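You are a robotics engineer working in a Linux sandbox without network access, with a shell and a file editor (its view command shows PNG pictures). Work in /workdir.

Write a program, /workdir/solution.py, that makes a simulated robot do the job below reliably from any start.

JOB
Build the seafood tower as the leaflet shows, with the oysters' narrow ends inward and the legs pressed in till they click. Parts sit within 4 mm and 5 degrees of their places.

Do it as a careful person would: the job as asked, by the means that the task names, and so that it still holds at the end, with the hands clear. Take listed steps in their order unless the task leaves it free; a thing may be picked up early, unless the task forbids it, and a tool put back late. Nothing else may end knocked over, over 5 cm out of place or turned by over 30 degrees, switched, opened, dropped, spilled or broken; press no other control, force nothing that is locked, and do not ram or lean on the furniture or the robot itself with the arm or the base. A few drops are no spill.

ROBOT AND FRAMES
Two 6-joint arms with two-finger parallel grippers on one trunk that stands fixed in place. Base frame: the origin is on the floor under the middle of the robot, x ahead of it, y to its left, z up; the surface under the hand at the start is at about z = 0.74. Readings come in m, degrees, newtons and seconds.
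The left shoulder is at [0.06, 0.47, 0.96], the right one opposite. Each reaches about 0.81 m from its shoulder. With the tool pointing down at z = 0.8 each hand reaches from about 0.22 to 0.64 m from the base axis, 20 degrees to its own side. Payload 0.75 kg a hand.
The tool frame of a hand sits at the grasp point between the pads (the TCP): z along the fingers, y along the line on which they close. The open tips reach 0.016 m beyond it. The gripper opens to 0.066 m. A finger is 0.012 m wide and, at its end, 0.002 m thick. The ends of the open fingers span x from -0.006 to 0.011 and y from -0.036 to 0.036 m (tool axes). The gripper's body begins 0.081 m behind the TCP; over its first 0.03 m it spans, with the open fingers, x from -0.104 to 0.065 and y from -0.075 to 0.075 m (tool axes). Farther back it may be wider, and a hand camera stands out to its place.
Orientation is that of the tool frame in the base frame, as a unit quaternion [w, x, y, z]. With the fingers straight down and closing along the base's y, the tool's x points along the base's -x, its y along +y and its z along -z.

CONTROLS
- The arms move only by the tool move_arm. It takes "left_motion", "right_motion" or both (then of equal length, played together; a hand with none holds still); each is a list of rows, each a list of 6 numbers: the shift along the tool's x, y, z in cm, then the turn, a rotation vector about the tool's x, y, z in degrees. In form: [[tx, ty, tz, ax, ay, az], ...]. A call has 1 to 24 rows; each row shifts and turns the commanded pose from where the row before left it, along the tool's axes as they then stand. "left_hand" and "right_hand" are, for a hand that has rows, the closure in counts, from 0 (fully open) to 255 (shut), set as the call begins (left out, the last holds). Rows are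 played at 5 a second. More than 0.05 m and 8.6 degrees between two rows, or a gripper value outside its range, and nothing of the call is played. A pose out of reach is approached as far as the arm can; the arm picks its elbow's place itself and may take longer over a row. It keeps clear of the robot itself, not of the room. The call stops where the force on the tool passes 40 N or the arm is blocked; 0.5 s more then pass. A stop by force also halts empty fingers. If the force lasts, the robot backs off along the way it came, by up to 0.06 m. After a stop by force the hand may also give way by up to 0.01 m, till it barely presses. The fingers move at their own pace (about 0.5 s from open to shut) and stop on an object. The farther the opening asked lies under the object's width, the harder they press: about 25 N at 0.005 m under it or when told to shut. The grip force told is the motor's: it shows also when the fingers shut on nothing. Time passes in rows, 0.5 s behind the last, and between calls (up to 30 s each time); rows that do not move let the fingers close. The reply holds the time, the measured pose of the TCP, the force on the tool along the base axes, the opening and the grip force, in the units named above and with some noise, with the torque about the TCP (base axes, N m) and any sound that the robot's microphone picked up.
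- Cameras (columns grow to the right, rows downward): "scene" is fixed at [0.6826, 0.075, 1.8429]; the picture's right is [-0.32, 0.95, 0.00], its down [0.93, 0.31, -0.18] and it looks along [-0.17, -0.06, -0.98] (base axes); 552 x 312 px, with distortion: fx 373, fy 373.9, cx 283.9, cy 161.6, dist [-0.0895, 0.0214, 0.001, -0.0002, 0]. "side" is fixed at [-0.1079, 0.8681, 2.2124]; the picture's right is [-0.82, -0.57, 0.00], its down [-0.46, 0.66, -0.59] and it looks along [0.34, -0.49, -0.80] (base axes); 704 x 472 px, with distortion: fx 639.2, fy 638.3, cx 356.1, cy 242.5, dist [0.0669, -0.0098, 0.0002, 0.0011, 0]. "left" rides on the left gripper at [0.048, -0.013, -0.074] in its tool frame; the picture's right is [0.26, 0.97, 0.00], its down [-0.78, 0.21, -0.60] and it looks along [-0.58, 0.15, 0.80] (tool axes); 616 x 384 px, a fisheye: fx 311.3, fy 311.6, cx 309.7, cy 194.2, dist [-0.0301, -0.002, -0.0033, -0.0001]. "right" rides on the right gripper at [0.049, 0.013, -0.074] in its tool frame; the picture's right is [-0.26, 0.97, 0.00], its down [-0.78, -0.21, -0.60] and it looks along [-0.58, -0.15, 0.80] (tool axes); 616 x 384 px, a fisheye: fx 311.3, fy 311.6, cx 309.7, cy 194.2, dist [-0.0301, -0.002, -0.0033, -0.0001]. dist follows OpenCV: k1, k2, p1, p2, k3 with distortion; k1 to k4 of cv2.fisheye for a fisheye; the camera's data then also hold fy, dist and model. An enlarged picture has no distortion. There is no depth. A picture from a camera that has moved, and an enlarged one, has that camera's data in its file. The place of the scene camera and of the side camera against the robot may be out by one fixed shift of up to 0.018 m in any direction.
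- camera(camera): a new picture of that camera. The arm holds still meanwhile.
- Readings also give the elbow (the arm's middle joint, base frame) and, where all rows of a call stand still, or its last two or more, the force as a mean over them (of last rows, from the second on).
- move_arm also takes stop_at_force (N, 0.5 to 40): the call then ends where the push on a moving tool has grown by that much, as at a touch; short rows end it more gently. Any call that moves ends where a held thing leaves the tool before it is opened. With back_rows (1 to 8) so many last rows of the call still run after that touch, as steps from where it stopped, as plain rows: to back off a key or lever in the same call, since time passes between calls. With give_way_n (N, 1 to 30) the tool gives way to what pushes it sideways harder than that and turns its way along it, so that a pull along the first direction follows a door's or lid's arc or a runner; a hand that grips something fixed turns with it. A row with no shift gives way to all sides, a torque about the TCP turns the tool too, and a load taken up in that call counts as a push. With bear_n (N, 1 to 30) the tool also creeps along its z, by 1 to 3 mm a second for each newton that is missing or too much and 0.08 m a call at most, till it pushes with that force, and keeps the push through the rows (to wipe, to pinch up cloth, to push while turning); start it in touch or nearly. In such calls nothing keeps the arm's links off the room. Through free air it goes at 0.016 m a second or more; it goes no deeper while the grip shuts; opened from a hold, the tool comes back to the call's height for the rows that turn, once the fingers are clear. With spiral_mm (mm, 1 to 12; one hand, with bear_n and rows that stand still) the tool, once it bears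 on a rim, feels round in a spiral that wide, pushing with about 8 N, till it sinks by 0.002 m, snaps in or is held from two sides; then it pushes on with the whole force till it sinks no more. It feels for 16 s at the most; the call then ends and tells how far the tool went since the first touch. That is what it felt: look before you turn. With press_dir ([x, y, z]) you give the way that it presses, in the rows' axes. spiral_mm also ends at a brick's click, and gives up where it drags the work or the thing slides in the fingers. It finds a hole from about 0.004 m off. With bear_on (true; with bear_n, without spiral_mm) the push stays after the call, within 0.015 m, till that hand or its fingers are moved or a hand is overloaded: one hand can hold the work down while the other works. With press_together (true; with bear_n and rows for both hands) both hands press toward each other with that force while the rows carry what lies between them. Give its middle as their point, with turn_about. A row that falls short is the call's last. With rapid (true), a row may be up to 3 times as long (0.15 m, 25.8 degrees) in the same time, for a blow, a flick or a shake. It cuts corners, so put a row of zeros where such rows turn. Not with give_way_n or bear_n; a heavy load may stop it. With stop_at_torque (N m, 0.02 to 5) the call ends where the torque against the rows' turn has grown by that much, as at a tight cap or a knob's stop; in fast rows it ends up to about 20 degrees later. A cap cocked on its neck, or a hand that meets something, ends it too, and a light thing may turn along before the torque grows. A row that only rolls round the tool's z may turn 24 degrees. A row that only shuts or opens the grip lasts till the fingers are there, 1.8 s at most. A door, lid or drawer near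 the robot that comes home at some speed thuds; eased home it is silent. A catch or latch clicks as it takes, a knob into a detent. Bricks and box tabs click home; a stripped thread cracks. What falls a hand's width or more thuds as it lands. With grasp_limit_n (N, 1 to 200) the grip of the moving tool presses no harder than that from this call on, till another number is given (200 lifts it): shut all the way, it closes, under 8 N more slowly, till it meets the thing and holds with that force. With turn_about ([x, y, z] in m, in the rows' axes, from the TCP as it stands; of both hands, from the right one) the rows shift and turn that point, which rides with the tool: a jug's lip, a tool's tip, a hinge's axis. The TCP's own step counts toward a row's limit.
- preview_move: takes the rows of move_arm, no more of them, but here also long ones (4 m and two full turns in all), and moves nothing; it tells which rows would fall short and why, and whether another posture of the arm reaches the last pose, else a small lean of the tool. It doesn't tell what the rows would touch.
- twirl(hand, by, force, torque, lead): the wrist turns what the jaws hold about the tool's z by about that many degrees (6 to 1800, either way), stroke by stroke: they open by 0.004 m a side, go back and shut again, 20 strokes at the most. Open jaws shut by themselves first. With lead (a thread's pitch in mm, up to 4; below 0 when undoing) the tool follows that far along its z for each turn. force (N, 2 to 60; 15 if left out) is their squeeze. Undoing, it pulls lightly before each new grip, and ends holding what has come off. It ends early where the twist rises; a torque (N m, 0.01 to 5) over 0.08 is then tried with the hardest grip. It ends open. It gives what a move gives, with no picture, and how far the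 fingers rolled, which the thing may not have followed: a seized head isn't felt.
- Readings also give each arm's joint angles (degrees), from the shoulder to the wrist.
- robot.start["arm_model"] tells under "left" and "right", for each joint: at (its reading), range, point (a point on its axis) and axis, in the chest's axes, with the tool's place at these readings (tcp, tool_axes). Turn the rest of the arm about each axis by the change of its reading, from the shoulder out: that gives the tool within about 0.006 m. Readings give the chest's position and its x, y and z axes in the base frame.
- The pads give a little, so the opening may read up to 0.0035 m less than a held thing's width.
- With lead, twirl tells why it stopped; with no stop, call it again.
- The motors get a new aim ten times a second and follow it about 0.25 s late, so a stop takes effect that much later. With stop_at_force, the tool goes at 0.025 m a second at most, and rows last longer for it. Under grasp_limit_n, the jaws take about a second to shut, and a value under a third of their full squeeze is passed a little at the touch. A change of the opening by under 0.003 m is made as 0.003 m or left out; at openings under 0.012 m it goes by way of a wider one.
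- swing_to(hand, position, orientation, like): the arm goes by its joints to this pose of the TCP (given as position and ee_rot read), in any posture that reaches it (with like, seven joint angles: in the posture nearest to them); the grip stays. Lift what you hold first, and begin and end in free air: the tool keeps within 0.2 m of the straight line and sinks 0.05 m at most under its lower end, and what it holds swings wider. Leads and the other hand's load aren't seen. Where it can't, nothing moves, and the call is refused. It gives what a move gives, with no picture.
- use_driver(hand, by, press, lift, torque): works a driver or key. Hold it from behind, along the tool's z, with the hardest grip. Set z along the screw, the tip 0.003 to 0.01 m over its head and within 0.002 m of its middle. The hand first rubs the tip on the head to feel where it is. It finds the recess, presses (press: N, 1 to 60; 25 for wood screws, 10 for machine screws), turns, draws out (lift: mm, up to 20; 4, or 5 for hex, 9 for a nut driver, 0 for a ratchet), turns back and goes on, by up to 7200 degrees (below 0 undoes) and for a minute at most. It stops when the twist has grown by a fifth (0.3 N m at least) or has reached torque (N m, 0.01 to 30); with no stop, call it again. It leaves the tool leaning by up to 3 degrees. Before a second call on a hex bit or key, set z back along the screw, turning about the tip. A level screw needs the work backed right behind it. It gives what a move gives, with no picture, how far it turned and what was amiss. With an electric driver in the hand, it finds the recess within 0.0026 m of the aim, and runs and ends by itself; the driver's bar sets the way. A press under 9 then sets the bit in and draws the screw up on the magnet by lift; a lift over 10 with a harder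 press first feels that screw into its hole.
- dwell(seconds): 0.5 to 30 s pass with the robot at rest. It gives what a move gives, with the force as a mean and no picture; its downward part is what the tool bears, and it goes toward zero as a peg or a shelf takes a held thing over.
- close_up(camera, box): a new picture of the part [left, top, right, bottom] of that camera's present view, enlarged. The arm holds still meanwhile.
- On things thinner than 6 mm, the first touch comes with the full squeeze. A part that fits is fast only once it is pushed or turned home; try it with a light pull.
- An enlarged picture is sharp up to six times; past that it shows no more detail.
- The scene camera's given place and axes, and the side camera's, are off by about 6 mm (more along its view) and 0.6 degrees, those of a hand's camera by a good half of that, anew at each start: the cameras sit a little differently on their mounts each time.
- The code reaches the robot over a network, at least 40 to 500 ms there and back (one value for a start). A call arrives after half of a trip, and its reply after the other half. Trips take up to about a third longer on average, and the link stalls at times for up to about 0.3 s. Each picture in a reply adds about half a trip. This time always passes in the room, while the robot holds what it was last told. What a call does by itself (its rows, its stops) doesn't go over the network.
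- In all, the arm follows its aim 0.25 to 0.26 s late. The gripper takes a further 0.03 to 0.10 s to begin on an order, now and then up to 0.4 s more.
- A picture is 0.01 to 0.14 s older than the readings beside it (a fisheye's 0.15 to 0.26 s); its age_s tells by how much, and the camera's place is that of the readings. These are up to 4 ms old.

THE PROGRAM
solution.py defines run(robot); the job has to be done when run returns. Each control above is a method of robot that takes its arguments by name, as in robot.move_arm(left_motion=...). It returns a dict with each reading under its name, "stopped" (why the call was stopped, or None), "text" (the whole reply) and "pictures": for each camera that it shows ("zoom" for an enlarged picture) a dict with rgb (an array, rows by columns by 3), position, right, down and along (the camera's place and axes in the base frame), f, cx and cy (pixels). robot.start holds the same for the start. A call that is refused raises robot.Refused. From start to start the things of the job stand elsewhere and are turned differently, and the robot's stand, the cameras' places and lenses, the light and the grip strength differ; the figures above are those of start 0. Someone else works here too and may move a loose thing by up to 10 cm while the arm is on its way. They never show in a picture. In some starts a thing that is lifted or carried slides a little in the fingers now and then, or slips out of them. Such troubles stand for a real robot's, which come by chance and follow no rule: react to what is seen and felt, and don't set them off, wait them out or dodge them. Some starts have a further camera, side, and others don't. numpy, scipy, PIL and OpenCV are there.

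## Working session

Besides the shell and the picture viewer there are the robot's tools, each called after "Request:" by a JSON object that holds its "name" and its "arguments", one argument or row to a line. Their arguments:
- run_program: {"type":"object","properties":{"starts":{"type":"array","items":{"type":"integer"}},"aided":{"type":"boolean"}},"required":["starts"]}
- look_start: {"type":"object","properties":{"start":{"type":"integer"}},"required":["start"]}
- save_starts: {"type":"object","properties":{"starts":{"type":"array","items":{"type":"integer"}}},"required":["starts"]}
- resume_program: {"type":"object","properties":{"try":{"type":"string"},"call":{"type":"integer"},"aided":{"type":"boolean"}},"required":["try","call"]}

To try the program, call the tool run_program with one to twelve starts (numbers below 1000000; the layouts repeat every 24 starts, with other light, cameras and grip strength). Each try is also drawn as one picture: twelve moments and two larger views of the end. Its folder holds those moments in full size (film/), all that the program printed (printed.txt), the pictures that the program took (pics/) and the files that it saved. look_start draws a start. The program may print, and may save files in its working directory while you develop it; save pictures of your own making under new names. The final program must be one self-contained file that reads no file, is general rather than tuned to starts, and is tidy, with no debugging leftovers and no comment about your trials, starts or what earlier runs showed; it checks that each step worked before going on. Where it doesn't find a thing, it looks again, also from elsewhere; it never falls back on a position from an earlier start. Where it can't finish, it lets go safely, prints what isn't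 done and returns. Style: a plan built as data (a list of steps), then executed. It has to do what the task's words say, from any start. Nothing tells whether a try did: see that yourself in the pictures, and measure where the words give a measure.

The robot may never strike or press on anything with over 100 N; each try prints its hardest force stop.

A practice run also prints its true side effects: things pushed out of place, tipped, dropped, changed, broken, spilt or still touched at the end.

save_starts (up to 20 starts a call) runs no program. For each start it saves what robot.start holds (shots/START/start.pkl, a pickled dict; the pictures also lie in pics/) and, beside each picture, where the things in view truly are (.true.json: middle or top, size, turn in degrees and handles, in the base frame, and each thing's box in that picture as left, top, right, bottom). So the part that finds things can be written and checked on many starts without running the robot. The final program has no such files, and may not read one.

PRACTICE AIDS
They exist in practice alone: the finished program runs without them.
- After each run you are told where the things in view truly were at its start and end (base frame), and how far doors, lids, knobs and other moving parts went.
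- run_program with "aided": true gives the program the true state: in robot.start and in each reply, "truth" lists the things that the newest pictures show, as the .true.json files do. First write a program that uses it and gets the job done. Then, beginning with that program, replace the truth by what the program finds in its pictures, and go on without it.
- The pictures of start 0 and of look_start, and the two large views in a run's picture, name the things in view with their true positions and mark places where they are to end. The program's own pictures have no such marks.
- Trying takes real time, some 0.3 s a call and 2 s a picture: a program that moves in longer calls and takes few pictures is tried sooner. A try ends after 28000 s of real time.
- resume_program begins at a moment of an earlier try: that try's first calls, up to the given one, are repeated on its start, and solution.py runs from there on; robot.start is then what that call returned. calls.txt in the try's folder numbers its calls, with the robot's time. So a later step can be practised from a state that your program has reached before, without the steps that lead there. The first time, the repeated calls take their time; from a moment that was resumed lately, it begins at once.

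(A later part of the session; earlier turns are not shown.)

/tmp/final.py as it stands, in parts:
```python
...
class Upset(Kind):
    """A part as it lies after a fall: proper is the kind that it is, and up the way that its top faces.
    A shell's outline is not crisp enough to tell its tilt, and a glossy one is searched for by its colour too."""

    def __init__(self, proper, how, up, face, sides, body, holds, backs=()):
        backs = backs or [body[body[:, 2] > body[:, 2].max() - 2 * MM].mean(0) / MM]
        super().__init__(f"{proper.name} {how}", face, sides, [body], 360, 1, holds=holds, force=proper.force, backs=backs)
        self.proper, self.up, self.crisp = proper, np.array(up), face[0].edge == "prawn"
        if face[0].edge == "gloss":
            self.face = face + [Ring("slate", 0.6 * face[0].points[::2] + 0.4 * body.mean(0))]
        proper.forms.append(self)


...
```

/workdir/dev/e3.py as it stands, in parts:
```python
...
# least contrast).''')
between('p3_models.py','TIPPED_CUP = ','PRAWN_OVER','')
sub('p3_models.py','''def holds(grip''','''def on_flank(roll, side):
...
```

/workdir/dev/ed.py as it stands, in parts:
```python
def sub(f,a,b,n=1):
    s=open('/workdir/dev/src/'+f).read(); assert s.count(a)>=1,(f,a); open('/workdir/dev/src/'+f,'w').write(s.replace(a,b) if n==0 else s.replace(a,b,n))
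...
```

```bash
cd /workdir/dev; grep -v '# dev$' src/p5_room.py
```

```text
# ---------------------------------------------------------------- planning

TABLE = 0.74
CELL = 2 * MM
MAP_CORNER, MAP_SHAPE = np.array([-0.1, -0.95]), (950, 600)


def box_surface(low, high, spacing=14):
    lines = [np.linspace(a, b, int((b - a) / spacing) + 2) for a, b in zip(low, high)]
    points = np.stack(np.meshgrid(*lines), -1).reshape(-1, 3)
    return points[((points == low) | (points == high)).any(1)] * MM


# The rail, the large camera, the wrist and the small camera, each with some room to spare.
HAND_BODY = np.vstack([box_surface((-25, -79, -108), (26, 79, -72), 17), box_surface((-112, -29, -143), (-56, 29, -90), 19),
                       box_surface((-38, -38, -235), (38, 38, -112), 20)]
                      + [unit(box_surface((-1, -1, -1), (1, 1, 1), 2)) * 0.016 + (0.051, y, -0.08) for y in (-0.013, 0.013)])
FINGER_SURFACE = np.array([(FINGER[a] * (1 - s) + FINGER[b] * s) * (1 - t) + (FINGER[a + 4] * (1 - s) + FINGER[b + 4] * s) * t
                           for a, b in ((0, 1), (2, 3)) for s in np.linspace(0, 1, 4)
                           for t in (0, 0.07, 0.15, 0.25, 0.37, 0.5, 0.65, 0.82, 1)]) - 1 * MM * UP


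APPROACH = 55 * MM


@cache
def hand_points(gap, approach=0.0):
    """Points on the hand. With an approach, also on its body when that is drawn back so far."""
    return np.vstack([HAND_BODY, *fingers(gap, FINGER_SURFACE)] + [HAND_BODY[::2] - approach * UP] * bool(approach))


def cells_of(points):
    return np.clip(((points[..., :2] - MAP_CORNER) / CELL).round().astype(np.int32), 0, np.array(MAP_SHAPE[::-1]) - 1)


def disc(radius):
    return cv2.getStructuringElement(cv2.MORPH_ELLIPSE, (2 * round(radius / CELL) + 1,) * 2)


def closed(mask, radius):
    return cv2.morphologyEx(mask.astype(np.uint8), cv2.MORPH_CLOSE, disc(radius))


def spaced(points, count):
    """The first so many points that keep apart from each other."""
    chosen = []
    for point in points:
        if len(chosen) < count and all(np.linalg.norm(point - other) > 0.025 for other in chosen):
            chosen.append(point)
    return chosen


class Room:
    """How high things stand on the table: pared down a little, as they are, with some room round them and
    with much. The robot's trunk begins at front; the arms keep clear of it by themselves on their way."""

    def __init__(self, groups, front):
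        tight = np.full(MAP_SHAPE, TABLE, np.float32)
        for bodies in groups:
            heights = np.zeros(MAP_SHAPE, np.float32)
            for body in bodies:
                cv2.fillConvexPoly(heights, cv2.convexHull(cells_of(body)), body[:, 2].max())
            tight = np.maximum(tight, heights)
        self.tight = tight
        self.maps = [cv2.erode(tight, disc(2 * MM)) - 2 * MM, tight] + [cv2.dilate(tight, disc(r * MM)) for r in (4, 12)]
        for heights in self.maps[:2]:
            cv2.rectangle(heights, *cells_of(np.array([(-1, -0.2), (front, 0.2)])).tolist(), 2, -1)

    def clearances(self, tools, points):
        """For each map and each pose, how far the pose's points stay above things."""
        tools = np.asarray(tools, np.float32)
        x, y, z = np.moveaxis(tools[..., :3, :] @ np.c_[points, np.ones(len(points))].T.astype(np.float32), -2, 0)
        column, row = (((v - np.float32(corner - CELL / 2)) / np.float32(CELL)).astype(np.int32)
                       for v, corner in zip((x, y), MAP_CORNER))
        cells = row * MAP_SHAPE[1] + column
        return np.array([(z - heights.take(cells, mode="clip")).min(-1) for heights in self.maps])


PITCHES = np.r_[np.arange(0, 30, 5), np.arange(30, 56, 2.5)]
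PICK_PLAY, RELEASE_PLAY = 15 * MM, 7 * MM
HOP_COST, SQUEEZE_COST, DRAG_COST = 70, 200, 100
DRAG_GAP = 8 * MM
DRAG_PITCHES = np.repeat([0, 15, 30, 45, 55], 12)
DRAG_TURNS = [downward(heading, pitch * DEG) for heading, pitch in zip(np.tile(ROUND[::2], 5), DRAG_PITCHES)]
LEANS = [(0, 0), (0, 3), (0, -3), (0, 6), (0, -6), (3, 0), (-3, 0), (3, 3), (3, -3), (-3, 3), (-3, -3)]


@cache
def grasps_of(kind):
    """Tool poses in the frame of a part, how awkward each is, and the width that each closes on.
    A leg is only taken so that the camera sees its foot."""
    grasps, costs, widths = [], [], []
    for twist, grip, width, cost in kind.holds:
        for pitch in PITCHES if kind is LEG else np.r_[PITCHES, -PITCHES[1:13]]:
            for roll in (0, -5, 5, -10, 10) if kind.period == 2 * np.pi and not cost and abs(pitch) < 36 else (0,):
                rotation = downward(twist * DEG, pitch * DEG, roll * DEG)
                steep = max(abs(pitch) - 25, 0) * MM * (kind is OYSTER)
                rise = (abs(np.sin(roll * DEG)) * width / 3 + 0.016 * (np.cos(pitch * DEG) - 1)
                        + 0.006 * abs(np.sin(pitch * DEG)) + 0.3 * steep)
                inward = -0.6 * steep * unit(rotation[:, 2] * [1, 1, 0])
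                grasps.append(pose(grip + rise * UP + inward - 3 * MM * rotation[:, 0], rotation))
                costs.append(cost + 0.02 * pitch ** 2 + 0.3 * abs(pitch) + 12 * max(pitch - 45, 0)
                             + 0.45 * roll ** 2 + 1.5 * abs(roll))
                widths.append(width)
    return np.array(grasps), np.array(costs), np.array(widths)


def fingertips_at(points):
    """Tool poses that have the fingertips at one of these points, best at the first, and how awkward each is."""
    tips = [FINGER[(FINGER @ turn[2]).argmin()] * [1, 0, 1] for turn in DRAG_TURNS]
    tools = np.array([pose(point - turn @ tip, turn) for point in points for turn, tip in zip(DRAG_TURNS, tips)])
    return tools, np.add.outer(10 * np.arange(len(points)), DRAG_PITCHES / 2).ravel()


def awkwardness(arm, room, tools, gap, grazing=np.inf, approach=0.0):
    """What it costs to have the hand at these poses: infinite where it can't be. A nearly straight elbow
    is imprecise. Grazing is the cost of just touching something."""
    costs = np.full(len(tools), np.inf)
    joints = arm.joints(tools) / DEG
    spare = np.minimum(joints - JOINT_LOW / DEG, JOINT_HIGH / DEG - joints).min(1)
    able = np.flatnonzero(spare > 1.5)
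    touching = room.clearances(tools[able], hand_points(round(min(gap, OPENING), 3), approach)) < 0
    costs[able] = (np.maximum(12 - spare[able], 0) + 0.04 * np.maximum(50 - joints[able, 2], 0) ** 2
                   + np.where(touching.T, [np.inf, grazing, 25, 6], 0).sum(1))
    return costs


class Planner:
    """The cheapest way of a part to one of its goals. Where no one grasp serves at both ends, the way leads
    over resting places, at which either hand takes the part anew. Grasps like those tried before cost more,
    and so do all that close along the same line as a botched one."""

    def __init__(self, arms, room, kind, goals, rests, tried, botched):
        self.arms, self.room, self.kind, self.goals, self.rests = arms, room, kind, np.array(goals), np.array(rests)
        self.grasps, strain, self.widths = grasps_of(kind)
        self.approach = 0.0 if kind is LEG else APPROACH
        self.strain = np.tile(strain, (len(arms), 1))
        for arm, grasp in tried:
            self.strain[arms.index(arm)] += 30 * (turn_between(self.grasps, grasp) < 9 * DEG)
        for _, grasp in botched:
            self.strain += 45 * (np.abs(self.grasps[:, :3, 1] @ grasp[:3, 1]) > 0.9)

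    def costs_at(self, frames, play, grazing=np.inf):
        """For each pose of the part, the cost of each grasp of each arm."""
        costs = np.zeros((len(frames), len(self.arms), len(self.grasps))) + self.strain / 2
        for i, frame in enumerate(frames):
            for j, arm in enumerate(self.arms):
                for width in set(self.widths):
                    some = self.widths == width
                    costs[i, j, some] += awkwardness(arm, self.room, frame @ self.grasps[some], width + play,
                                                     grazing, self.approach)
        return costs.reshape(len(frames), -1)

    @cached_property
    def direct(self):
        return self.costs_at(self.goals, RELEASE_PLAY).min(0)

    @cached_property
    def relayed(self):
        """The cost of going on from each grasp, and from each resting place."""
        resting, onward = self.costs_at(self.rests, PICK_PLAY), self.direct
        for _ in range(2):
            further = HOP_COST + (resting + onward).min(1)
            onward = np.minimum(self.direct, (resting + further[:, None]).min(0))
        return onward, np.minimum(further, 20 * HOP_COST)

    def ways_to_take(self, start):
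        """The cost of each grasp on the part where it lies, and the way itself: arm, grasp, width and opening.
        Where room is short the fingers squeeze in with less play."""
        roomy, tight = self.costs_at([start], PICK_PLAY)[0], self.costs_at([start], RELEASE_PLAY, 60)[0] + SQUEEZE_COST
        plays = np.where(roomy < tight, PICK_PLAY, RELEASE_PLAY).reshape(len(self.arms), -1)
        return np.minimum(roomy, tight), [(arm, grasp, width, min(width + play, OPENING)) for arm, row in zip(self.arms, plays)
                                          for grasp, width, play in zip(self.grasps, self.widths, row)]

    def ways_to_move(self, start):
        """The same, with what it costs to go on to a goal."""
        taking, ways = self.ways_to_take(start)
        if not len(self.goals):
            return taking, ways
        if (taking + self.direct).min() > HOP_COST and self.kind is not LEG:
            return taking + self.relayed[0], ways
        return taking + self.direct, ways

    def way_to_move(self, start):
        """The way to take the part up that brings it to a goal most easily."""
        costs, ways = self.ways_to_move(start)
        if np.isinf(costs.min()):
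            raise Trouble(f"there is no way to move the {self.kind.name}")
        return ways[costs.argmin()]

    def way_to_drag(self, start, cost, is_level):
        """If a part is so hemmed in that it is worth this cost to drag it into the open first: the arm, the pose of its
        fingertips on the part's back, and the shift. is_level tells whether no tray's edge lies between two poses."""
        least, best = self.ways_to_move(start)[0].min() - cost if len(self.kind.backs) else 0, None
        if least <= 0:
            return None
        tools, strain = fingertips_at(carry(start, self.kind.backs))
        before = [strain + awkwardness(arm, self.room, tools, DRAG_GAP, 45, APPROACH) for arm in self.arms]
        for shift in np.vstack([oval(0, 0, 0, length, count=12) for length in (28, 50)]):
            end = shifted(start, shift)
            if self.room.clearances([shifted(start, shift / 2), end], self.kind.solids[0] + 3 * MM * UP)[0].min() < 0:
                continue
            after = self.ways_to_move(end)[0].min() + np.linalg.norm(shift) / (2 * MM) + 60 * (not is_level(start, end))
            for arm, costs in zip(self.arms, before) if after < least else []:
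                costs = after + costs + awkwardness(arm, self.room, pose(shift) @ tools, DRAG_GAP)
                if costs.min() < least:
                    least, best = costs.min(), (arm, tools[costs.argmin()], shift)
        return best

    def way_to_topple(self, start):
        """The arm, the pose of its fingertips and the shift that push an oyster off its flank, or None."""
        (tools, strain), facing = fingertips_at(carry(start, [(0, 0.025, 0.028)])), start[:3, 1]
        strain, shift = strain + 40 * np.maximum(tools[:, :3, 2] @ facing, 0), -0.042 * facing
        costs = np.array([strain + awkwardness(arm, self.room, tools, DRAG_GAP, 45, APPROACH)
                          + awkwardness(arm, self.room, pose(shift) @ tools, DRAG_GAP, 45) for arm in self.arms])
        hand, choice = divmod(costs.argmin(), len(tools))
        return (self.arms[hand], tools[choice], shift) if np.isfinite(costs.min()) else None

    def stop_for(self, arm, held, final=True):
        """Where to put down a part that sits so in the hand, and whether that is a goal. The part may lean
        a little there, unless it has a mate."""
        leans = LEANS[:1] if self.kind.depth else LEANS
        grasp = inverse(held)
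        turns = np.array([pose(rotation=spin(grasp[:3, :2] @ lean * DEG)) @ grasp for lean in leans])

        def best(stops, onward):
            tools = (stops[:, None] @ turns).reshape(-1, 4, 4)
            costs = awkwardness(arm, self.room, pose(2 * MM * UP) @ tools, arm.gap + RELEASE_PLAY, 45, self.approach)
            turn = turn_between(tools, arm.frame)
            costs += 3 * turn + 8 * (turn > 9 * DEG) + (onward[:, None] + 3 * np.abs(leans).sum(1)).ravel()
            return costs.min(), tools[costs.argmin()] @ held

        cost, target = best(self.goals, np.zeros(len(self.goals))) if final else (np.inf, None)
        if np.isinf(cost) or (cost > HOP_COST + 20 and not self.kind.depth):
            other_cost, other = best(self.rests, self.relayed[1] * final)
            if other_cost < cost:
                return other, False
        if np.isinf(cost):
            raise Trouble(f"there is nowhere to put the {self.kind.name}")
        return target, True

    def righting(self, costs, ways, places):
        """The best of these ways to hold a part that lies wrong, and the pose in which to let go of it so that it
        topples the right way up, best over one of the places. A small tilt and a short fall are best; at worst
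        it only comes to lie more handily."""
        rotations = np.array([downward(0, pitch) for pitch in np.arange(-80, 101, 5) * DEG])
        lowest = 9 * MM - (rotations[:, 2] @ hand_points(OPENING).T).min(1)
        options = []
        for index in np.flatnonzero(np.isfinite(costs)):
            held = inverse(ways[index][1])
            ups = rotations @ held[:3, :3] @ unit(self.kind.up)
            unders = -(rotations[:, 2] @ carry(held, self.kind.solids[0]).T).min(1)
            heights, tilts = np.maximum(unders + 3 * MM, lowest), np.arccos(np.clip(ups[:, 2], -1, 1)) / DEG
            totals = costs[index] / 2 + 0.02 * np.maximum(tilts - 15, 0) ** 2 + 0.1 * tilts + (heights - unders) / MM
            options += zip(totals, [index] * len(ups), range(len(ups)), heights.round(3), 10 * MM * ups[:, 0].round())

        @cache
        def release(arm, pitch, height, aside):
            tools = np.array([*places, *self.rests]) @ pose([aside, 0, height], rotations[pitch])
            strains = awkwardness(arm, self.room, tools, OPENING) + 120 * (np.arange(len(tools)) >= len(places))
            return strains.min(), tools[strains.argmin()]

        least, best = np.inf, None
        for cost, index, *how in sorted(options):
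            if cost < least:
                strain, tool = release(ways[index][0], *how)
                if cost + strain < least:
                    least, best = cost + strain, (ways[index], tool)
        if best is None:
            raise Trouble(f"there is no way to turn the {self.kind.name}")
        return best
```

```bash
cd /workdir/dev; export OMP_NUM_THREADS=1; python - <<'E'
from ed import *
sub('p3_models.py','''    """A part as it lies after a fall: proper is the kind that it is, and up the way that its top faces.
    A shell's outline is not crisp enough to tell its tilt, and a glossy one is searched for by its colour too."""''','''    """A part as it lies after a fall. It joins the forms of its proper kind; up is the way that its top faces.
    A shell's outline is not crisp enough to tell its tilt, and a glossy one is searched for by its colour too."""''')
E
python final.py; grep -nE 'note\(|note_fit|checkpoint|# dev|open\(|truth' /workdir/solution.py | head; cp /workdir/solution.py /workdir/dev/final_v1.py
```

```text
unused arg flattened eye
unused arg flattened height
unused arg seen_from eye
unused global PRAWN_OVER
unused global PRAWNS_ARCHED
unused global OYSTER_OVER
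unused global MUSSEL_OVER
unused global MUSSEL_LEANING
undefined []
2078 lines; >120: 29 max 132
```

Request:
{"name": "run_program", "arguments": {
  "starts": [191,168,169,170,171,172,173,174,175,176,177,178]
}}

```text
start 191: the program ran to its end; ended at 1878 s after 848 calls; force stops 0; side effects: none; picture: runs/043_start191/film.png
truly, at the start (base frame, m): large ice platter middle [0.509, -0.053, 0.76], turned -91.0 degrees; oyster middle [0.426, 0.357, 0.755], turned 4.0 degrees; oyster middle [0.425, 0.274, 0.755], turned -8.0 degrees; oyster middle [0.412, 0.17, 0.755], turned 123.0 degrees; oyster middle [0.518, 0.356, 0.755], turned -5.0 degrees; oyster middle [0.517, 0.273, 0.755], turned 7.0 degrees; oyster middle [0.516, 0.19, 0.755], turned -4.0 degrees; lemon half middle [0.426, -0.27, 0.755], turned -91.0 degrees; lemon half middle [0.425, -0.336, 0.755], turned -91.0 degrees; lemon half middle [0.424, -0.402, 0.755], turned -91.0 degrees; sauce pot middle [0.423, -0.468, 0.761], turned -91.0 degrees; small ice dish middle [0.594, -0.341, 0.777], turned -91.0 degrees; prawn middle [0.598, 0.357, 0.752], turned 5.0 degrees; mussel middle [0.751, 0.265, 0.749], turned -86.0 degrees; prawn middle [0.597, 0.274, 0.752], turned -6.0 degrees; mussel middle [0.67, 0.37, 0.753], turned -7.0 degrees
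truly, at the end (base frame, m): large ice platter middle [0.509, -0.053, 0.76], turned -91.0 degrees; oyster middle [0.429, -0.004, 0.771], turned 150.0 degrees; oyster middle [0.427, -0.099, 0.771], turned -151.0 degrees; oyster middle [0.591, -0.104, 0.771], turned -30.0 degrees; oyster middle [0.51, 0.042, 0.771], turned 88.0 degrees; oyster middle [0.593, -0.008, 0.771], turned 30.0 degrees; oyster middle [0.509, -0.149, 0.771], turned -91.0 degrees; lemon half middle [0.566, 0.043, 0.771], turned 149.0 degrees; lemon half middle [0.562, -0.151, 0.771], turned -92.0 degrees; lemon half middle [0.396, -0.052, 0.771], turned -2.0 degrees; sauce pot middle [0.509, -0.053, 0.777], turned -92.0 degrees; small ice dish middle [0.52, -0.053, 0.904], turned -91.0 degrees; prawn middle [0.482, -0.007, 0.892], turned 117.0 degrees; mussel middle [0.534, -0.011, 0.892], turned 58.0 degrees; prawn middle [0.483, -0.1, 0.892], turned -123.0 degrees; mussel middle [0.459, -0.053, 0.892], turned 179.0 degrees

start 168: the program ran to its end; ended at 2624 s after 948 calls; force stops 0; side effects: none; picture: runs/043_start168/film.png
truly, at the start (base frame, m): large ice platter middle [0.528, -0.055, 0.76], turned -93.0 degrees; oyster middle [0.367, 0.366, 0.755], turned 63.0 degrees; oyster middle [0.376, 0.269, 0.755], turned -8.0 degrees; oyster middle [0.374, 0.186, 0.755], turned 2.0 degrees; oyster middle [0.47, 0.349, 0.755], turned -5.0 degrees; oyster middle [0.468, 0.267, 0.755], turned 7.0 degrees; oyster middle [0.466, 0.184, 0.755], turned -4.0 degrees; lemon half middle [0.4, -0.275, 0.755], turned -97.0 degrees; lemon half middle [0.392, -0.341, 0.755], turned -97.0 degrees; lemon half middle [0.384, -0.406, 0.755], turned -97.0 degrees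; sauce pot middle [0.376, -0.472, 0.761], turned -97.0 degrees; small ice dish middle [0.56, -0.364, 0.777], turned -97.0 degrees; prawn middle [0.549, 0.35, 0.752], turned 5.0 degrees; mussel middle [0.616, 0.281, 0.753], turned -128.0 degrees; prawn middle [0.548, 0.266, 0.752], turned -6.0 degrees; mussel middle [0.745, 0.262, 0.749], turned -114.0 degrees
truly, at the end (base frame, m): large ice platter middle [0.529, -0.054, 0.76], turned -93.0 degrees; oyster middle [0.448, -0.003, 0.771], turned 147.0 degrees; oyster middle [0.444, -0.098, 0.771], turned -154.0 degrees; oyster middle [0.524, -0.149, 0.771], turned -93.0 degrees; oyster middle [0.534, 0.042, 0.771], turned 86.0 degrees; oyster middle [0.613, -0.011, 0.771], turned 26.0 degrees; oyster middle [0.608, -0.105, 0.771], turned -31.0 degrees; lemon half middle [0.588, 0.041, 0.771], turned -159.0 degrees; lemon half middle [0.578, -0.153, 0.771], turned -100.0 degrees; lemon half middle [0.417, -0.047, 0.771], turned -12.0 degrees; sauce pot middle [0.528, -0.055, 0.777], turned -11.0 degrees; small ice dish middle [0.54, -0.055, 0.904], turned -93.0 degrees; prawn middle [0.502, -0.009, 0.892], turned 118.0 degrees; mussel middle [0.557, -0.011, 0.892], turned 57.0 degrees; prawn middle [0.499, -0.098, 0.892], turned -123.0 degrees; mussel middle [0.694, 0.058, 0.749], turned -121.0 degrees
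lay oyster at 30 degrees on the platter: the right arm would meet the robot's body
lay oyster at 90 degrees on the platter: the oyster was not where it had been
lay prawn at 0 degrees on the small dish: the left arm stopped in row 14 (left hand): the held thing left the tool; the commanded pose is now the measured one
lay mussel at 60 degrees on the small dish: the small dish did not show where it should
lay mussel at 180 degrees on the small dish: the left arm stopped in row 21 (left hand): the held thing left the tool; the commanded pose is now the measured one
lay mussel at 180 degrees on the small dish: there is no way to turn the mussel upside down
lay mussel at 180 degrees on the small dish: there is no way to turn the mussel upside down
lay mussel at 180 degrees on the small dish: there is no way to turn the mussel upside down
lay mussel at 180 degrees on the small dish: there is no way to turn the mussel upside down
lay mussel at 180 degrees on the small dish: there is no way to turn the mussel upside down
lay mussel at 180 degrees on the small dish: there is no way to turn the mussel upside down
lay mussel at 180 degrees on the small dish: there is no way to turn the mussel upside down
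lay mussel at 180 degrees on the small dish: there is no way to turn the mussel upside down
lay mussel at 180 degrees on the small dish: the mussel on its side was not where it had been
lay mussel at 180 degrees on the small dish: there is no way to turn the mussel upside down
lay mussel at 180 degrees on the small dish: there is no way to turn the mussel upside down
lay mussel at 180 degrees on the small dish: there is no way to turn the mussel upside down
lay mussel at 180 degrees on the small dish: there is no way to turn the mussel upside down
lay mussel at 180 degrees on the small dish: there is no way to turn the mussel upside down
lay mussel at 180 degrees on the small dish: there is no way to turn the mussel upside down
lay mussel at 180 degrees on the small dish: there is no way to turn the mussel upside down
stopping: gave up on: lay mussel at 180 degrees on the small dish
not done: lay mussel at 180 degrees on the small dish
not done: check the parts on the small dish

start 169: the program ran to its end; ended at 1619 s after 722 calls; force stops 0; side effects: none; picture: runs/043_start169/film.png
truly, at the start (base frame, m): large ice platter middle [0.386, -0.152, 0.76], turned -89.0 degrees; oyster middle [0.291, 0.248, 0.755], turned 5.0 degrees; oyster middle [0.291, 0.165, 0.755], turned -7.0 degrees; oyster middle [0.296, 0.07, 0.755], turned 104.0 degrees; oyster middle [0.383, 0.248, 0.755], turned -4.0 degrees; oyster middle [0.383, 0.165, 0.755], turned 8.0 degrees; oyster middle [0.383, 0.082, 0.755], turned -3.0 degrees; lemon half middle [0.3, -0.376, 0.755], turned -92.0 degrees; lemon half middle [0.298, -0.442, 0.755], turned -92.0 degrees; lemon half middle [0.295, -0.508, 0.755], turned -92.0 degrees; sauce pot middle [0.292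, -0.574, 0.761], turned -92.0 degrees; small ice dish middle [0.467, -0.45, 0.777], turned -92.0 degrees; prawn middle [0.463, 0.25, 0.752], turned 6.0 degrees; mussel middle [0.539, 0.232, 0.753], turned 30.0 degrees; prawn middle [0.463, 0.167, 0.752], turned -5.0 degrees; mussel middle [0.645, 0.101, 0.749], turned 43.0 degrees
truly, at the end (base frame, m): large ice platter middle [0.386, -0.155, 0.76], turned -90.0 degrees; oyster middle [0.302, -0.107, 0.771], turned 150.0 degrees; oyster middle [0.304, -0.204, 0.771], turned -150.0 degrees; oyster middle [0.387, -0.248, 0.771], turned -89.0 degrees; oyster middle [0.385, -0.061, 0.771], turned 90.0 degrees; oyster middle [0.469, -0.106, 0.771], turned 31.0 degrees; oyster middle [0.468, -0.201, 0.771], turned -28.0 degrees; lemon half middle [0.441, -0.056, 0.771], turned -153.0 degrees; lemon half middle [0.441, -0.251, 0.771], turned -90.0 degrees; lemon half middle [0.274, -0.154, 0.771], turned -170.0 degrees; sauce pot middle [0.386, -0.153, 0.777], turned -94.0 degrees; small ice dish middle [0.398, -0.155, 0.904], turned -90.0 degrees; prawn middle [0.359, -0.111, 0.892], turned 120.0 degrees; mussel middle [0.336, -0.155, 0.892], turned -180.0 degrees; prawn middle [0.363, -0.202, 0.892], turned -121.0 degrees; mussel middle [0.411, -0.11, 0.892], turned 58.0 degrees
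lay oyster at 270 degrees on the platter: the right arm stopped in row 7 (right hand): the held thing left the tool; the commanded pose is now the measured one

start 170: the program ran to its end; ended at 1662 s after 760 calls; force stops 0; side effects: none; picture: runs/043_start170/film.png
truly, at the start (base frame, m): large ice platter middle [0.429, -0.046, 0.76], turned -87.0 degrees; oyster middle [0.329, 0.347, 0.755], turned 4.0 degrees; oyster middle [0.328, 0.264, 0.755], turned -8.0 degrees; oyster middle [0.327, 0.181, 0.755], turned 2.0 degrees; oyster middle [0.421, 0.346, 0.755], turned -5.0 degrees; oyster middle [0.42, 0.263, 0.755], turned 7.0 degrees; oyster middle [0.419, 0.18, 0.755], turned -4.0 degrees; lemon half middle [0.326, -0.275, 0.755], turned -88.0 degrees; lemon half middle [0.328, -0.341, 0.755], turned -88.0 degrees; lemon half middle [0.331, -0.407, 0.755], turned -88.0 degrees; sauce pot middle [0.333, -0.473, 0.761], turned -88.0 degrees; small ice dish middle [0.498, -0.337, 0.777], turned -88.0 degrees; prawn middle [0.494, 0.366, 0.752], turned -98.0 degrees; mussel middle [0.724, 0.292, 0.749], turned 24.0 degrees; prawn middle [0.5, 0.264, 0.752], turned -6.0 degrees; mussel middle [0.566, 0.261, 0.753], turned 3.0 degrees
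truly, at the end (base frame, m): large ice platter middle [0.428, -0.047, 0.76], turned -87.0 degrees; oyster middle [0.342, -0.005, 0.771], turned 152.0 degrees; oyster middle [0.35, -0.098, 0.771], turned -146.0 degrees; oyster middle [0.433, -0.142, 0.771], turned -87.0 degrees; oyster middle [0.422, 0.045, 0.771], turned 92.0 degrees; oyster middle [0.51, 0.004, 0.771], turned 32.0 degrees; oyster middle [0.514, -0.091, 0.771], turned -27.0 degrees; lemon half middle [0.479, 0.053, 0.771], turned -115.0 degrees; lemon half middle [0.488, -0.141, 0.771], turned -86.0 degrees; lemon half middle [0.317, -0.052, 0.771], turned -174.0 degrees; sauce pot middle [0.429, -0.048, 0.777], turned -85.0 degrees; small ice dish middle [0.44, -0.046, 0.904], turned -87.0 degrees; prawn middle [0.4, -0.003, 0.892], turned 123.0 degrees; mussel middle [0.378, -0.049, 0.892], turned -177.0 degrees; prawn middle [0.407, -0.093, 0.892], turned -117.0 degrees; mussel middle [0.456, -0.089, 0.892], turned -57.0 degrees
lay oyster at 330 degrees on the platter: the fingers did not get round the oyster alone
lay oyster at 330 degrees on the platter: the oyster was not where it had been
lay prawn at 0 degrees on the small dish: the prawn was not where it had been

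start 171: the program ran to its end; ended at 1475 s after 687 calls; force stops 0; side effects: none; picture: runs/043_start171/film.png
truly, at the start (base frame, m): large ice platter middle [0.38, -0.054, 0.76], turned -86.0 degrees; oyster middle [0.284, 0.354, 0.755], turned 5.0 degrees; oyster middle [0.284, 0.271, 0.755], turned -7.0 degrees; oyster middle [0.284, 0.188, 0.755], turned 3.0 degrees; oyster middle [0.376, 0.354, 0.755], turned -4.0 degrees; oyster middle [0.376, 0.271, 0.755], turned 8.0 degrees; oyster middle [0.376, 0.188, 0.755], turned -3.0 degrees; lemon half middle [0.285, -0.272, 0.755], turned -90.0 degrees; lemon half middle [0.285, -0.338, 0.755], turned -90.0 degrees; lemon half middle [0.285, -0.404, 0.755], turned -90.0 degrees; sauce pot middle [0.285, -0.47, 0.761], turned -90.0 degrees; small ice dish middle [0.455, -0.34, 0.777], turned -90.0 degrees; prawn middle [0.456, 0.357, 0.752], turned 6.0 degrees; mussel middle [0.639, 0.202, 0.749], turned -18.0 degrees; prawn middle [0.456, 0.273, 0.752], turned -5.0 degrees; mussel middle [0.522, 0.272, 0.753], turned 4.0 degrees
truly, at the end (base frame, m): large ice platter middle [0.38, -0.054, 0.76], turned -86.0 degrees; oyster middle [0.294, -0.011, 0.771], turned 156.0 degrees; oyster middle [0.301, -0.108, 0.771], turned -145.0 degrees; oyster middle [0.387, -0.148, 0.771], turned -85.0 degrees; oyster middle [0.374, 0.041, 0.771], turned 95.0 degrees; oyster middle [0.458, 0.001, 0.771], turned 35.0 degrees; oyster middle [0.465, -0.094, 0.771], turned -27.0 degrees; lemon half middle [0.428, 0.049, 0.771], turned 34.0 degrees; lemon half middle [0.443, -0.146, 0.771], turned -86.0 degrees; lemon half middle [0.268, -0.062, 0.771], turned -11.0 degrees; sauce pot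 middle [0.38, -0.053, 0.777], turned -86.0 degrees; small ice dish middle [0.392, -0.053, 0.904], turned -86.0 degrees; prawn middle [0.351, -0.009, 0.892], turned 125.0 degrees; mussel middle [0.331, -0.058, 0.892], turned -176.0 degrees; prawn middle [0.358, -0.101, 0.892], turned -117.0 degrees; mussel middle [0.404, -0.008, 0.892], turned 66.0 degrees
lay oyster at 270 degrees on the platter: the oyster was not where it had been
lay prawn at 120 degrees on the small dish: the left arm stopped in row 9 (left hand): the held thing left the tool; the commanded pose is now the measured one
lay mussel at 180 degrees on the small dish: the left arm would meet the robot's body

start 172: the program ran to its end; ended at 1706 s after 754 calls; force stops 0; side effects: none; picture: runs/043_start172/film.png
truly, at the start (base frame, m): large ice platter middle [0.434, -0.056, 0.76], turned -90.0 degrees; oyster middle [0.325, 0.36, 0.755], turned 4.0 degrees; oyster middle [0.323, 0.277, 0.755], turned -8.0 degrees; oyster middle [0.321, 0.194, 0.755], turned 2.0 degrees; oyster middle [0.417, 0.358, 0.755], turned -5.0 degrees; oyster middle [0.415, 0.275, 0.755], turned 7.0 degrees; oyster middle [0.413, 0.192, 0.755], turned -4.0 degrees; lemon half middle [0.335, -0.272, 0.755], turned -90.0 degrees; lemon half middle [0.335, -0.338, 0.755], turned -90.0 degrees; lemon half middle [0.324, -0.403, 0.755], turned 1.0 degrees; sauce pot middle [0.335, -0.47, 0.761], turned -90.0 degrees; small ice dish middle [0.505, -0.34, 0.777], turned -90.0 degrees; prawn middle [0.497, 0.358, 0.752], turned 5.0 degrees; mussel middle [0.563, 0.354, 0.753], turned -7.0 degrees; prawn middle [0.495, 0.275, 0.752], turned -6.0 degrees; mussel middle [0.689, 0.188, 0.749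], turned -177.0 degrees
truly, at the end (base frame, m): large ice platter middle [0.434, -0.055, 0.76], turned -90.0 degrees; oyster middle [0.354, -0.006, 0.771], turned 150.0 degrees; oyster middle [0.352, -0.103, 0.771], turned -149.0 degrees; oyster middle [0.434, -0.149, 0.771], turned -90.0 degrees; oyster middle [0.435, 0.041, 0.771], turned 90.0 degrees; oyster middle [0.515, -0.008, 0.771], turned 30.0 degrees; oyster middle [0.515, -0.103, 0.771], turned -30.0 degrees; lemon half middle [0.49, 0.042, 0.771], turned -106.0 degrees; lemon half middle [0.488, -0.152, 0.771], turned -90.0 degrees; lemon half middle [0.323, -0.054, 0.771], turned 1.0 degrees; sauce pot middle [0.433, -0.056, 0.777], turned -91.0 degrees; small ice dish middle [0.428, -0.065, 0.904], turned 150.0 degrees; prawn middle [0.485, -0.054, 0.892], turned -2.0 degrees; mussel middle [0.46, -0.099, 0.892], turned -60.0 degrees; prawn middle [0.405, -0.01, 0.892], turned 120.0 degrees; mussel middle [0.386, -0.055, 0.892], turned 180.0 degrees
lay prawn at 240 degrees on the small dish: the fingers did not get round the prawn alone
lay prawn at 240 degrees on the small dish: the prawn was not where it had been

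start 173: the program ran to its end; ended at 1692 s after 749 calls; force stops 0; side effects: none; picture: runs/043_start173/film.png
truly, at the start (base frame, m): large ice platter middle [0.428, -0.054, 0.76], turned -86.0 degrees; oyster middle [0.327, 0.359, 0.755], turned 157.0 degrees; oyster middle [0.339, 0.261, 0.755], turned -8.0 degrees; oyster middle [0.338, 0.178, 0.755], turned 2.0 degrees; oyster middle [0.432, 0.343, 0.755], turned -5.0 degrees; oyster middle [0.431, 0.26, 0.755], turned 7.0 degrees; oyster middle [0.43, 0.177, 0.755], turned -4.0 degrees; lemon half middle [0.33, -0.275, 0.755], turned -92.0 degrees; lemon half middle [0.328, -0.341, 0.755], turned -92.0 degrees; lemon half middle [0.326, -0.407, 0.755], turned -92.0 degrees; sauce pot middle [0.323, -0.473, 0.761], turned -92.0 degrees; small ice dish middle [0.497, -0.349, 0.777], turned -92.0 degrees; prawn middle [0.511, 0.344, 0.752], turned 5.0 degrees; mussel middle [0.703, 0.262, 0.749], turned -55.0 degrees; prawn middle [0.511, 0.261, 0.752], turned -6.0 degrees; mussel middle [0.728, 0.35, 0.749], turned 168.0 degrees
truly, at the end (base frame, m): large ice platter middle [0.428, -0.054, 0.76], turned -86.0 degrees; oyster middle [0.342, -0.014, 0.771], turned 153.0 degrees; oyster middle [0.349, -0.109, 0.771], turned -146.0 degrees; oyster middle [0.435, -0.15, 0.771], turned -85.0 degrees; oyster middle [0.421, 0.042, 0.771], turned 94.0 degrees; oyster middle [0.507, -0.003, 0.771], turned 33.0 degrees; oyster middle [0.512, -0.096, 0.771], turned -26.0 degrees; lemon half middle [0.477, 0.046, 0.771], turned 77.0 degrees; lemon half middle [0.489, -0.149, 0.771], turned -88.0 degrees; lemon half middle [0.316, -0.062, 0.771], turned -178.0 degrees; sauce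 pot middle [0.426, -0.054, 0.777], turned -88.0 degrees; small ice dish middle [0.44, -0.053, 0.904], turned -86.0 degrees; prawn middle [0.397, -0.013, 0.892], turned 123.0 degrees; mussel middle [0.45, -0.008, 0.892], turned 64.0 degrees; prawn middle [0.407, -0.101, 0.892], turned -117.0 degrees; mussel middle [0.377, -0.057, 0.892], turned -176.0 degrees
plug leg at 0 degrees on the platter: the leg did not go into its socket

start 174: the program ran to its end; ended at 1490 s after 751 calls; force stops 0; side effects: none; picture: runs/043_start174/film.png
truly, at the start (base frame, m): large ice platter middle [0.43, -0.061, 0.76], turned -90.0 degrees; oyster middle [0.308, 0.354, 0.755], turned 28.0 degrees; oyster middle [0.329, 0.259, 0.755], turned -6.0 degrees; oyster middle [0.33, 0.176, 0.755], turned 4.0 degrees; oyster middle [0.42, 0.343, 0.755], turned -3.0 degrees; oyster middle [0.421, 0.26, 0.755], turned 9.0 degrees; oyster middle [0.422, 0.177, 0.755], turned -2.0 degrees; lemon half middle [0.335, -0.272, 0.755], turned -90.0 degrees; lemon half middle [0.335, -0.338, 0.755], turned -90.0 degrees; lemon half middle [0.335, -0.404, 0.755], turned -90.0 degrees; sauce pot middle [0.335, -0.47, 0.761], turned -90.0 degrees; small ice dish middle [0.505, -0.34, 0.777], turned -90.0 degrees; prawn middle [0.5, 0.346, 0.752], turned 7.0 degrees; mussel middle [0.576, 0.326, 0.753], turned -155.0 degrees; prawn middle [0.501, 0.262, 0.752], turned -4.0 degrees; mussel middle [0.567, 0.261, 0.753], turned 5.0 degrees
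truly, at the end (base frame, m): large ice platter middle [0.43, -0.061, 0.76], turned -90.0 degrees; oyster middle [0.346, -0.012, 0.771], turned 150.0 degrees; oyster middle [0.347, -0.109, 0.771], turned -149.0 degrees; oyster middle [0.429, -0.157, 0.771], turned -90.0 degrees; oyster middle [0.43, 0.034, 0.771], turned 90.0 degrees; oyster middle [0.512, -0.016, 0.771], turned 29.0 degrees; oyster middle [0.512, -0.108, 0.771], turned -30.0 degrees; lemon half middle [0.484, 0.035, 0.771], turned -119.0 degrees; lemon half middle [0.486, -0.159, 0.771], turned -90.0 degrees; lemon half middle [0.318, -0.06, 0.771], turned -89.0 degrees; sauce pot middle [0.429, -0.061, 0.777], turned -90.0 degrees; small ice dish middle [0.442, -0.061, 0.904], turned -90.0 degrees; prawn middle [0.402, -0.015, 0.892], turned 118.0 degrees; mussel middle [0.379, -0.061, 0.892], turned 179.0 degrees; prawn middle [0.403, -0.106, 0.892], turned -120.0 degrees; mussel middle [0.454, -0.104, 0.892], turned -60.0 degrees

start 175: the program ran to its end; ended at 1806 s after 837 calls; force stops 0; side effects: none; picture: runs/043_start175/film.png
truly, at the start (base frame, m): large ice platter middle [0.435, -0.043, 0.76], turned -87.0 degrees; oyster middle [0.279, 0.352, 0.755], turned 7.0 degrees; oyster middle [0.282, 0.269, 0.755], turned -5.0 degrees; oyster middle [0.273, 0.188, 0.755], turned -77.0 degrees; oyster middle [0.371, 0.355, 0.755], turned -2.0 degrees; oyster middle [0.374, 0.272, 0.755], turned 10.0 degrees; oyster middle [0.377, 0.189, 0.755], turned -1.0 degrees; lemon half middle [0.301, -0.272, 0.755], turned -92.0 degrees; lemon half middle [0.329, -0.337, 0.755], turned 95.0 degrees; lemon half middle [0.296, -0.404, 0.755], turned -92.0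 degrees; sauce pot middle [0.294, -0.47, 0.761], turned -92.0 degrees; small ice dish middle [0.468, -0.347, 0.777], turned -92.0 degrees; prawn middle [0.451, 0.36, 0.752], turned 8.0 degrees; mussel middle [0.664, 0.335, 0.749], turned -21.0 degrees; prawn middle [0.454, 0.277, 0.752], turned -3.0 degrees; mussel middle [0.52, 0.277, 0.753], turned 6.0 degrees
truly, at the end (base frame, m): large ice platter middle [0.436, -0.043, 0.76], turned -87.0 degrees; oyster middle [0.43, 0.05, 0.771], turned 93.0 degrees; oyster middle [0.515, 0.008, 0.771], turned 33.0 degrees; oyster middle [0.44, -0.137, 0.771], turned -87.0 degrees; oyster middle [0.356, -0.095, 0.771], turned -146.0 degrees; oyster middle [0.349, -0.001, 0.771], turned 153.0 degrees; oyster middle [0.518, -0.086, 0.771], turned -24.0 degrees; lemon half middle [0.486, 0.056, 0.771], turned 58.0 degrees; lemon half middle [0.496, -0.137, 0.771], turned 125.0 degrees; lemon half middle [0.323, -0.051, 0.771], turned -21.0 degrees; sauce pot middle [0.436, -0.042, 0.777], turned -93.0 degrees; small ice dish middle [0.448, -0.042, 0.904], turned -87.0 degrees; prawn middle [0.404, 0.001, 0.892], turned 124.0 degrees; mussel middle [0.386, -0.044, 0.892], turned -177.0 degrees; prawn middle [0.415, -0.089, 0.892], turned -116.0 degrees; mussel middle [0.459, 0.002, 0.892], turned 64.0 degrees
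lay oyster at 30 degrees on the platter: the right arm stopped in row 7 (right hand): the held thing left the tool; the commanded pose is now the measured one
lay oyster at 30 degrees on the platter: the right arm stopped in row 4 (right hand): the held thing left the tool; the commanded pose is now the measured one
lay oyster at 30 degrees on the platter: the oyster was not where it had been
lay oyster at 150 degrees on the platter: the oyster upside down was not where it had been
lay oyster at 150 degrees on the platter: the oyster was not where it had been
lay oyster at 150 degrees on the platter: the oyster was not where it had been
mount small dish at 0 degrees on the platter: the dish did not come down over the pins
lay mussel at 300 degrees on the small dish: the left arm stopped in row 7 (left hand): the held thing left the tool; the commanded pose is now the measured one

start 176: the program ran to its end; ended at 1334 s after 663 calls; force stops 0; side effects: none; picture: runs/043_start176/film.png
truly, at the start (base frame, m): large ice platter middle [0.393, -0.053, 0.76], turned -91.0 degrees; oyster middle [0.282, 0.349, 0.755], turned 7.0 degrees; oyster middle [0.285, 0.266, 0.755], turned -5.0 degrees; oyster middle [0.289, 0.183, 0.755], turned 5.0 degrees; oyster middle [0.374, 0.352, 0.755], turned -2.0 degrees; oyster middle [0.377, 0.269, 0.755], turned 10.0 degrees; oyster middle [0.38, 0.186, 0.755], turned -1.0 degrees; lemon half middle [0.285, -0.272, 0.755], turned -90.0 degrees; lemon half middle [0.285, -0.338, 0.755], turned -90.0 degrees; lemon half middle [0.285, -0.404, 0.755], turned -90.0 degrees; sauce pot middle [0.285, -0.47, 0.761], turned -90.0 degrees; small ice dish middle [0.455, -0.34, 0.777], turned -90.0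 degrees; prawn middle [0.453, 0.358, 0.752], turned 8.0 degrees; mussel middle [0.653, 0.249, 0.749], turned -141.0 degrees; prawn middle [0.457, 0.274, 0.752], turned -3.0 degrees; mussel middle [0.614, 0.385, 0.749], turned -109.0 degrees
truly, at the end (base frame, m): large ice platter middle [0.393, -0.054, 0.76], turned -91.0 degrees; oyster middle [0.309, -0.005, 0.771], turned 149.0 degrees; oyster middle [0.311, -0.098, 0.771], turned -150.0 degrees; oyster middle [0.393, -0.148, 0.771], turned -92.0 degrees; oyster middle [0.395, 0.042, 0.771], turned 90.0 degrees; oyster middle [0.475, -0.006, 0.771], turned 29.0 degrees; oyster middle [0.473, -0.102, 0.771], turned -31.0 degrees; lemon half middle [0.451, 0.044, 0.771], turned -121.0 degrees; lemon half middle [0.448, -0.151, 0.771], turned -91.0 degrees; lemon half middle [0.281, -0.053, 0.771], turned -16.0 degrees; sauce pot middle [0.391, -0.054, 0.777], turned -91.0 degrees; small ice dish middle [0.405, -0.055, 0.904], turned -91.0 degrees; prawn middle [0.366, -0.011, 0.892], turned 120.0 degrees; mussel middle [0.419, -0.011, 0.892], turned 58.0 degrees; prawn middle [0.367, -0.098, 0.892], turned -119.0 degrees; mussel middle [0.341, -0.053, 0.892], turned 179.0 degrees

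start 177: the program ran to its end; ended at 1662 s after 727 calls; force stops 0; side effects: none; picture: runs/043_start177/film.png
truly, at the start (base frame, m): large ice platter middle [0.398, -0.05, 0.76], turned -90.0 degrees; oyster middle [0.276, 0.323, 0.755], turned 17.0 degrees; oyster middle [0.293, 0.242, 0.755], turned 5.0 degrees; oyster middle [0.311, 0.161, 0.755], turned 15.0 degrees; oyster middle [0.366, 0.342, 0.755], turned 8.0 degrees; oyster middle [0.383, 0.261, 0.755], turned 20.0 degrees; oyster middle [0.401, 0.18, 0.755], turned 9.0 degrees; lemon half middle [0.295, -0.274, 0.755], turned -94.0 degrees; lemon half middle [0.291, -0.34, 0.755], turned -94.0 degrees; lemon half middle [0.287, -0.405, 0.755], turned -94.0 degrees; sauce pot middle [0.282, -0.471, 0.761], turned -94.0 degrees; small ice dish middle [0.46, -0.352, 0.777], turned -94.0 degrees; prawn middle [0.443, 0.361, 0.753], turned 18.0 degrees; mussel middle [0.509, 0.373, 0.753], turned 6.0 degrees; prawn middle [0.461, 0.279, 0.753], turned 7.0 degrees; mussel middle [0.614, 0.318, 0.749], turned -23.0 degrees
truly, at the end (base frame, m): large ice platter middle [0.398, -0.051, 0.76], turned -90.0 degrees; oyster middle [0.399, 0.044, 0.771], turned 90.0 degrees; oyster middle [0.479, -0.002, 0.771], turned 32.0 degrees; oyster middle [0.481, -0.097, 0.771], turned -30.0 degrees; oyster middle [0.317, -0.004, 0.771], turned 150.0 degrees; oyster middle [0.318, -0.1, 0.771], turned -151.0 degrees; oyster middle [0.397, -0.145, 0.771], turned -88.0 degrees; lemon half middle [0.453, 0.047, 0.771], turned 46.0 degrees; lemon half middle [0.455, -0.148, 0.771], turned -89.0 degrees; lemon half middle [0.286, -0.051, 0.771], turned -11.0 degrees; sauce pot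 middle [0.398, -0.05, 0.777], turned -89.0 degrees; small ice dish middle [0.41, -0.052, 0.904], turned -90.0 degrees; prawn middle [0.37, -0.006, 0.892], turned 119.0 degrees; mussel middle [0.424, -0.008, 0.892], turned 61.0 degrees; prawn middle [0.374, -0.097, 0.892], turned -119.0 degrees; mussel middle [0.425, -0.097, 0.892], turned -60.0 degrees
plug leg at 120 degrees on the platter: the leg did not go into its socket
plug leg at 120 degrees on the platter: the leg did not go into its socket
plug leg at 240 degrees on the platter: the leg did not go into its socket
lay mussel at 300 degrees on the small dish: the left arm stopped in row 10 (left hand): the held thing left the tool; the commanded pose is now the measured one

start 178: the program ran to its end; ended at 6182 s after 1824 calls; force stops 0; side effects: none; picture: runs/043_start178/film.png
truly, at the start (base frame, m): large ice platter middle [0.375, -0.048, 0.76], turned -90.0 degrees; oyster middle [0.283, 0.337, 0.755], turned 5.0 degrees; oyster middle [0.283, 0.254, 0.755], turned -7.0 degrees; oyster middle [0.283, 0.171, 0.755], turned 3.0 degrees; oyster middle [0.375, 0.337, 0.755], turned -4.0 degrees; oyster middle [0.375, 0.254, 0.755], turned 8.0 degrees; oyster middle [0.375, 0.171, 0.755], turned -3.0 degrees; lemon half middle [0.308, -0.274, 0.755], turned -95.0 degrees; lemon half middle [0.302, -0.34, 0.755], turned -95.0 degrees; lemon half middle [0.296, -0.406, 0.755], turned -95.0 degrees; sauce pot middle [0.29, -0.472, 0.761], turned -95.0 degrees; small ice dish middle [0.471, -0.358, 0.777], turned -95.0 degrees; prawn middle [0.455, 0.34, 0.752], turned 6.0 degrees; mussel middle [0.591, 0.309, 0.749], turned -99.0 degrees; prawn middle [0.455, 0.256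, 0.752], turned -5.0 degrees; mussel middle [0.627, 0.226, 0.749], turned -80.0 degrees
truly, at the end (base frame, m): large ice platter middle [0.376, -0.047, 0.76], turned -90.0 degrees; oyster middle [0.376, 0.048, 0.771], turned 90.0 degrees; oyster middle [0.46, -0.001, 0.771], turned 29.0 degrees; oyster middle [0.458, -0.095, 0.771], turned -31.0 degrees; oyster middle [0.293, -0.094, 0.771], turned -150.0 degrees; oyster middle [0.375, -0.142, 0.771], turned -89.0 degrees; oyster middle [0.296, 0.001, 0.771], turned 149.0 degrees; lemon half middle [0.432, 0.051, 0.771], turned 69.0 degrees; lemon half middle [0.431, -0.143, 0.771], turned -95.0 degrees; lemon half middle [0.265, -0.045, 0.771], turned -96.0 degrees; sauce pot middle [0.376, -0.045, 0.777], turned -95.0 degrees; small ice dish middle [0.387, -0.047, 0.904], turned -90.0 degrees; prawn middle [0.348, 0.0, 0.892], turned 119.0 degrees; mussel middle [0.327, -0.045, 0.892], turned 180.0 degrees; prawn middle [0.351, -0.092, 0.892], turned -119.0 degrees; mussel middle [0.402, -0.003, 0.892], turned 59.0 degrees
lay oyster at 330 degrees on the platter: the left arm stopped in row 13 (left hand): the held thing left the tool; the commanded pose is now the measured one
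lay oyster at 330 degrees on the platter: the oyster was not where it had been
lay oyster at 330 degrees on the platter: the oyster was not where it had been
lay oyster at 30 degrees on the platter: the oyster was not where it had been
lay oyster at 30 degrees on the platter: the oyster was not where it had been
lay oyster at 30 degrees on the platter: the oyster was not where it had been
lay oyster at 210 degrees on the platter: the oyster was not where it had been
lay oyster at 210 degrees on the platter: the oyster was not where it had been
lay oyster at 210 degrees on the platter: the oyster was not where it had been
lay oyster at 210 degrees on the platter: there is no way to move the oyster
lay oyster at 210 degrees on the platter: there is no way to move the oyster
lay oyster at 210 degrees on the platter: there is no way to move the oyster
lay oyster at 210 degrees on the platter: there is no way to move the oyster
lay oyster at 210 degrees on the platter: the oyster was not where it had been
lay oyster at 210 degrees on the platter: the oyster was not where it had been
lay oyster at 150 degrees on the platter: the oyster was not where it had been
lay oyster at 150 degrees on the platter: the oyster was not where it had been
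lay oyster at 150 degrees on the platter: the oyster was not where it had been
lay oyster at 150 degrees on the platter: the oyster was not where it had been
```

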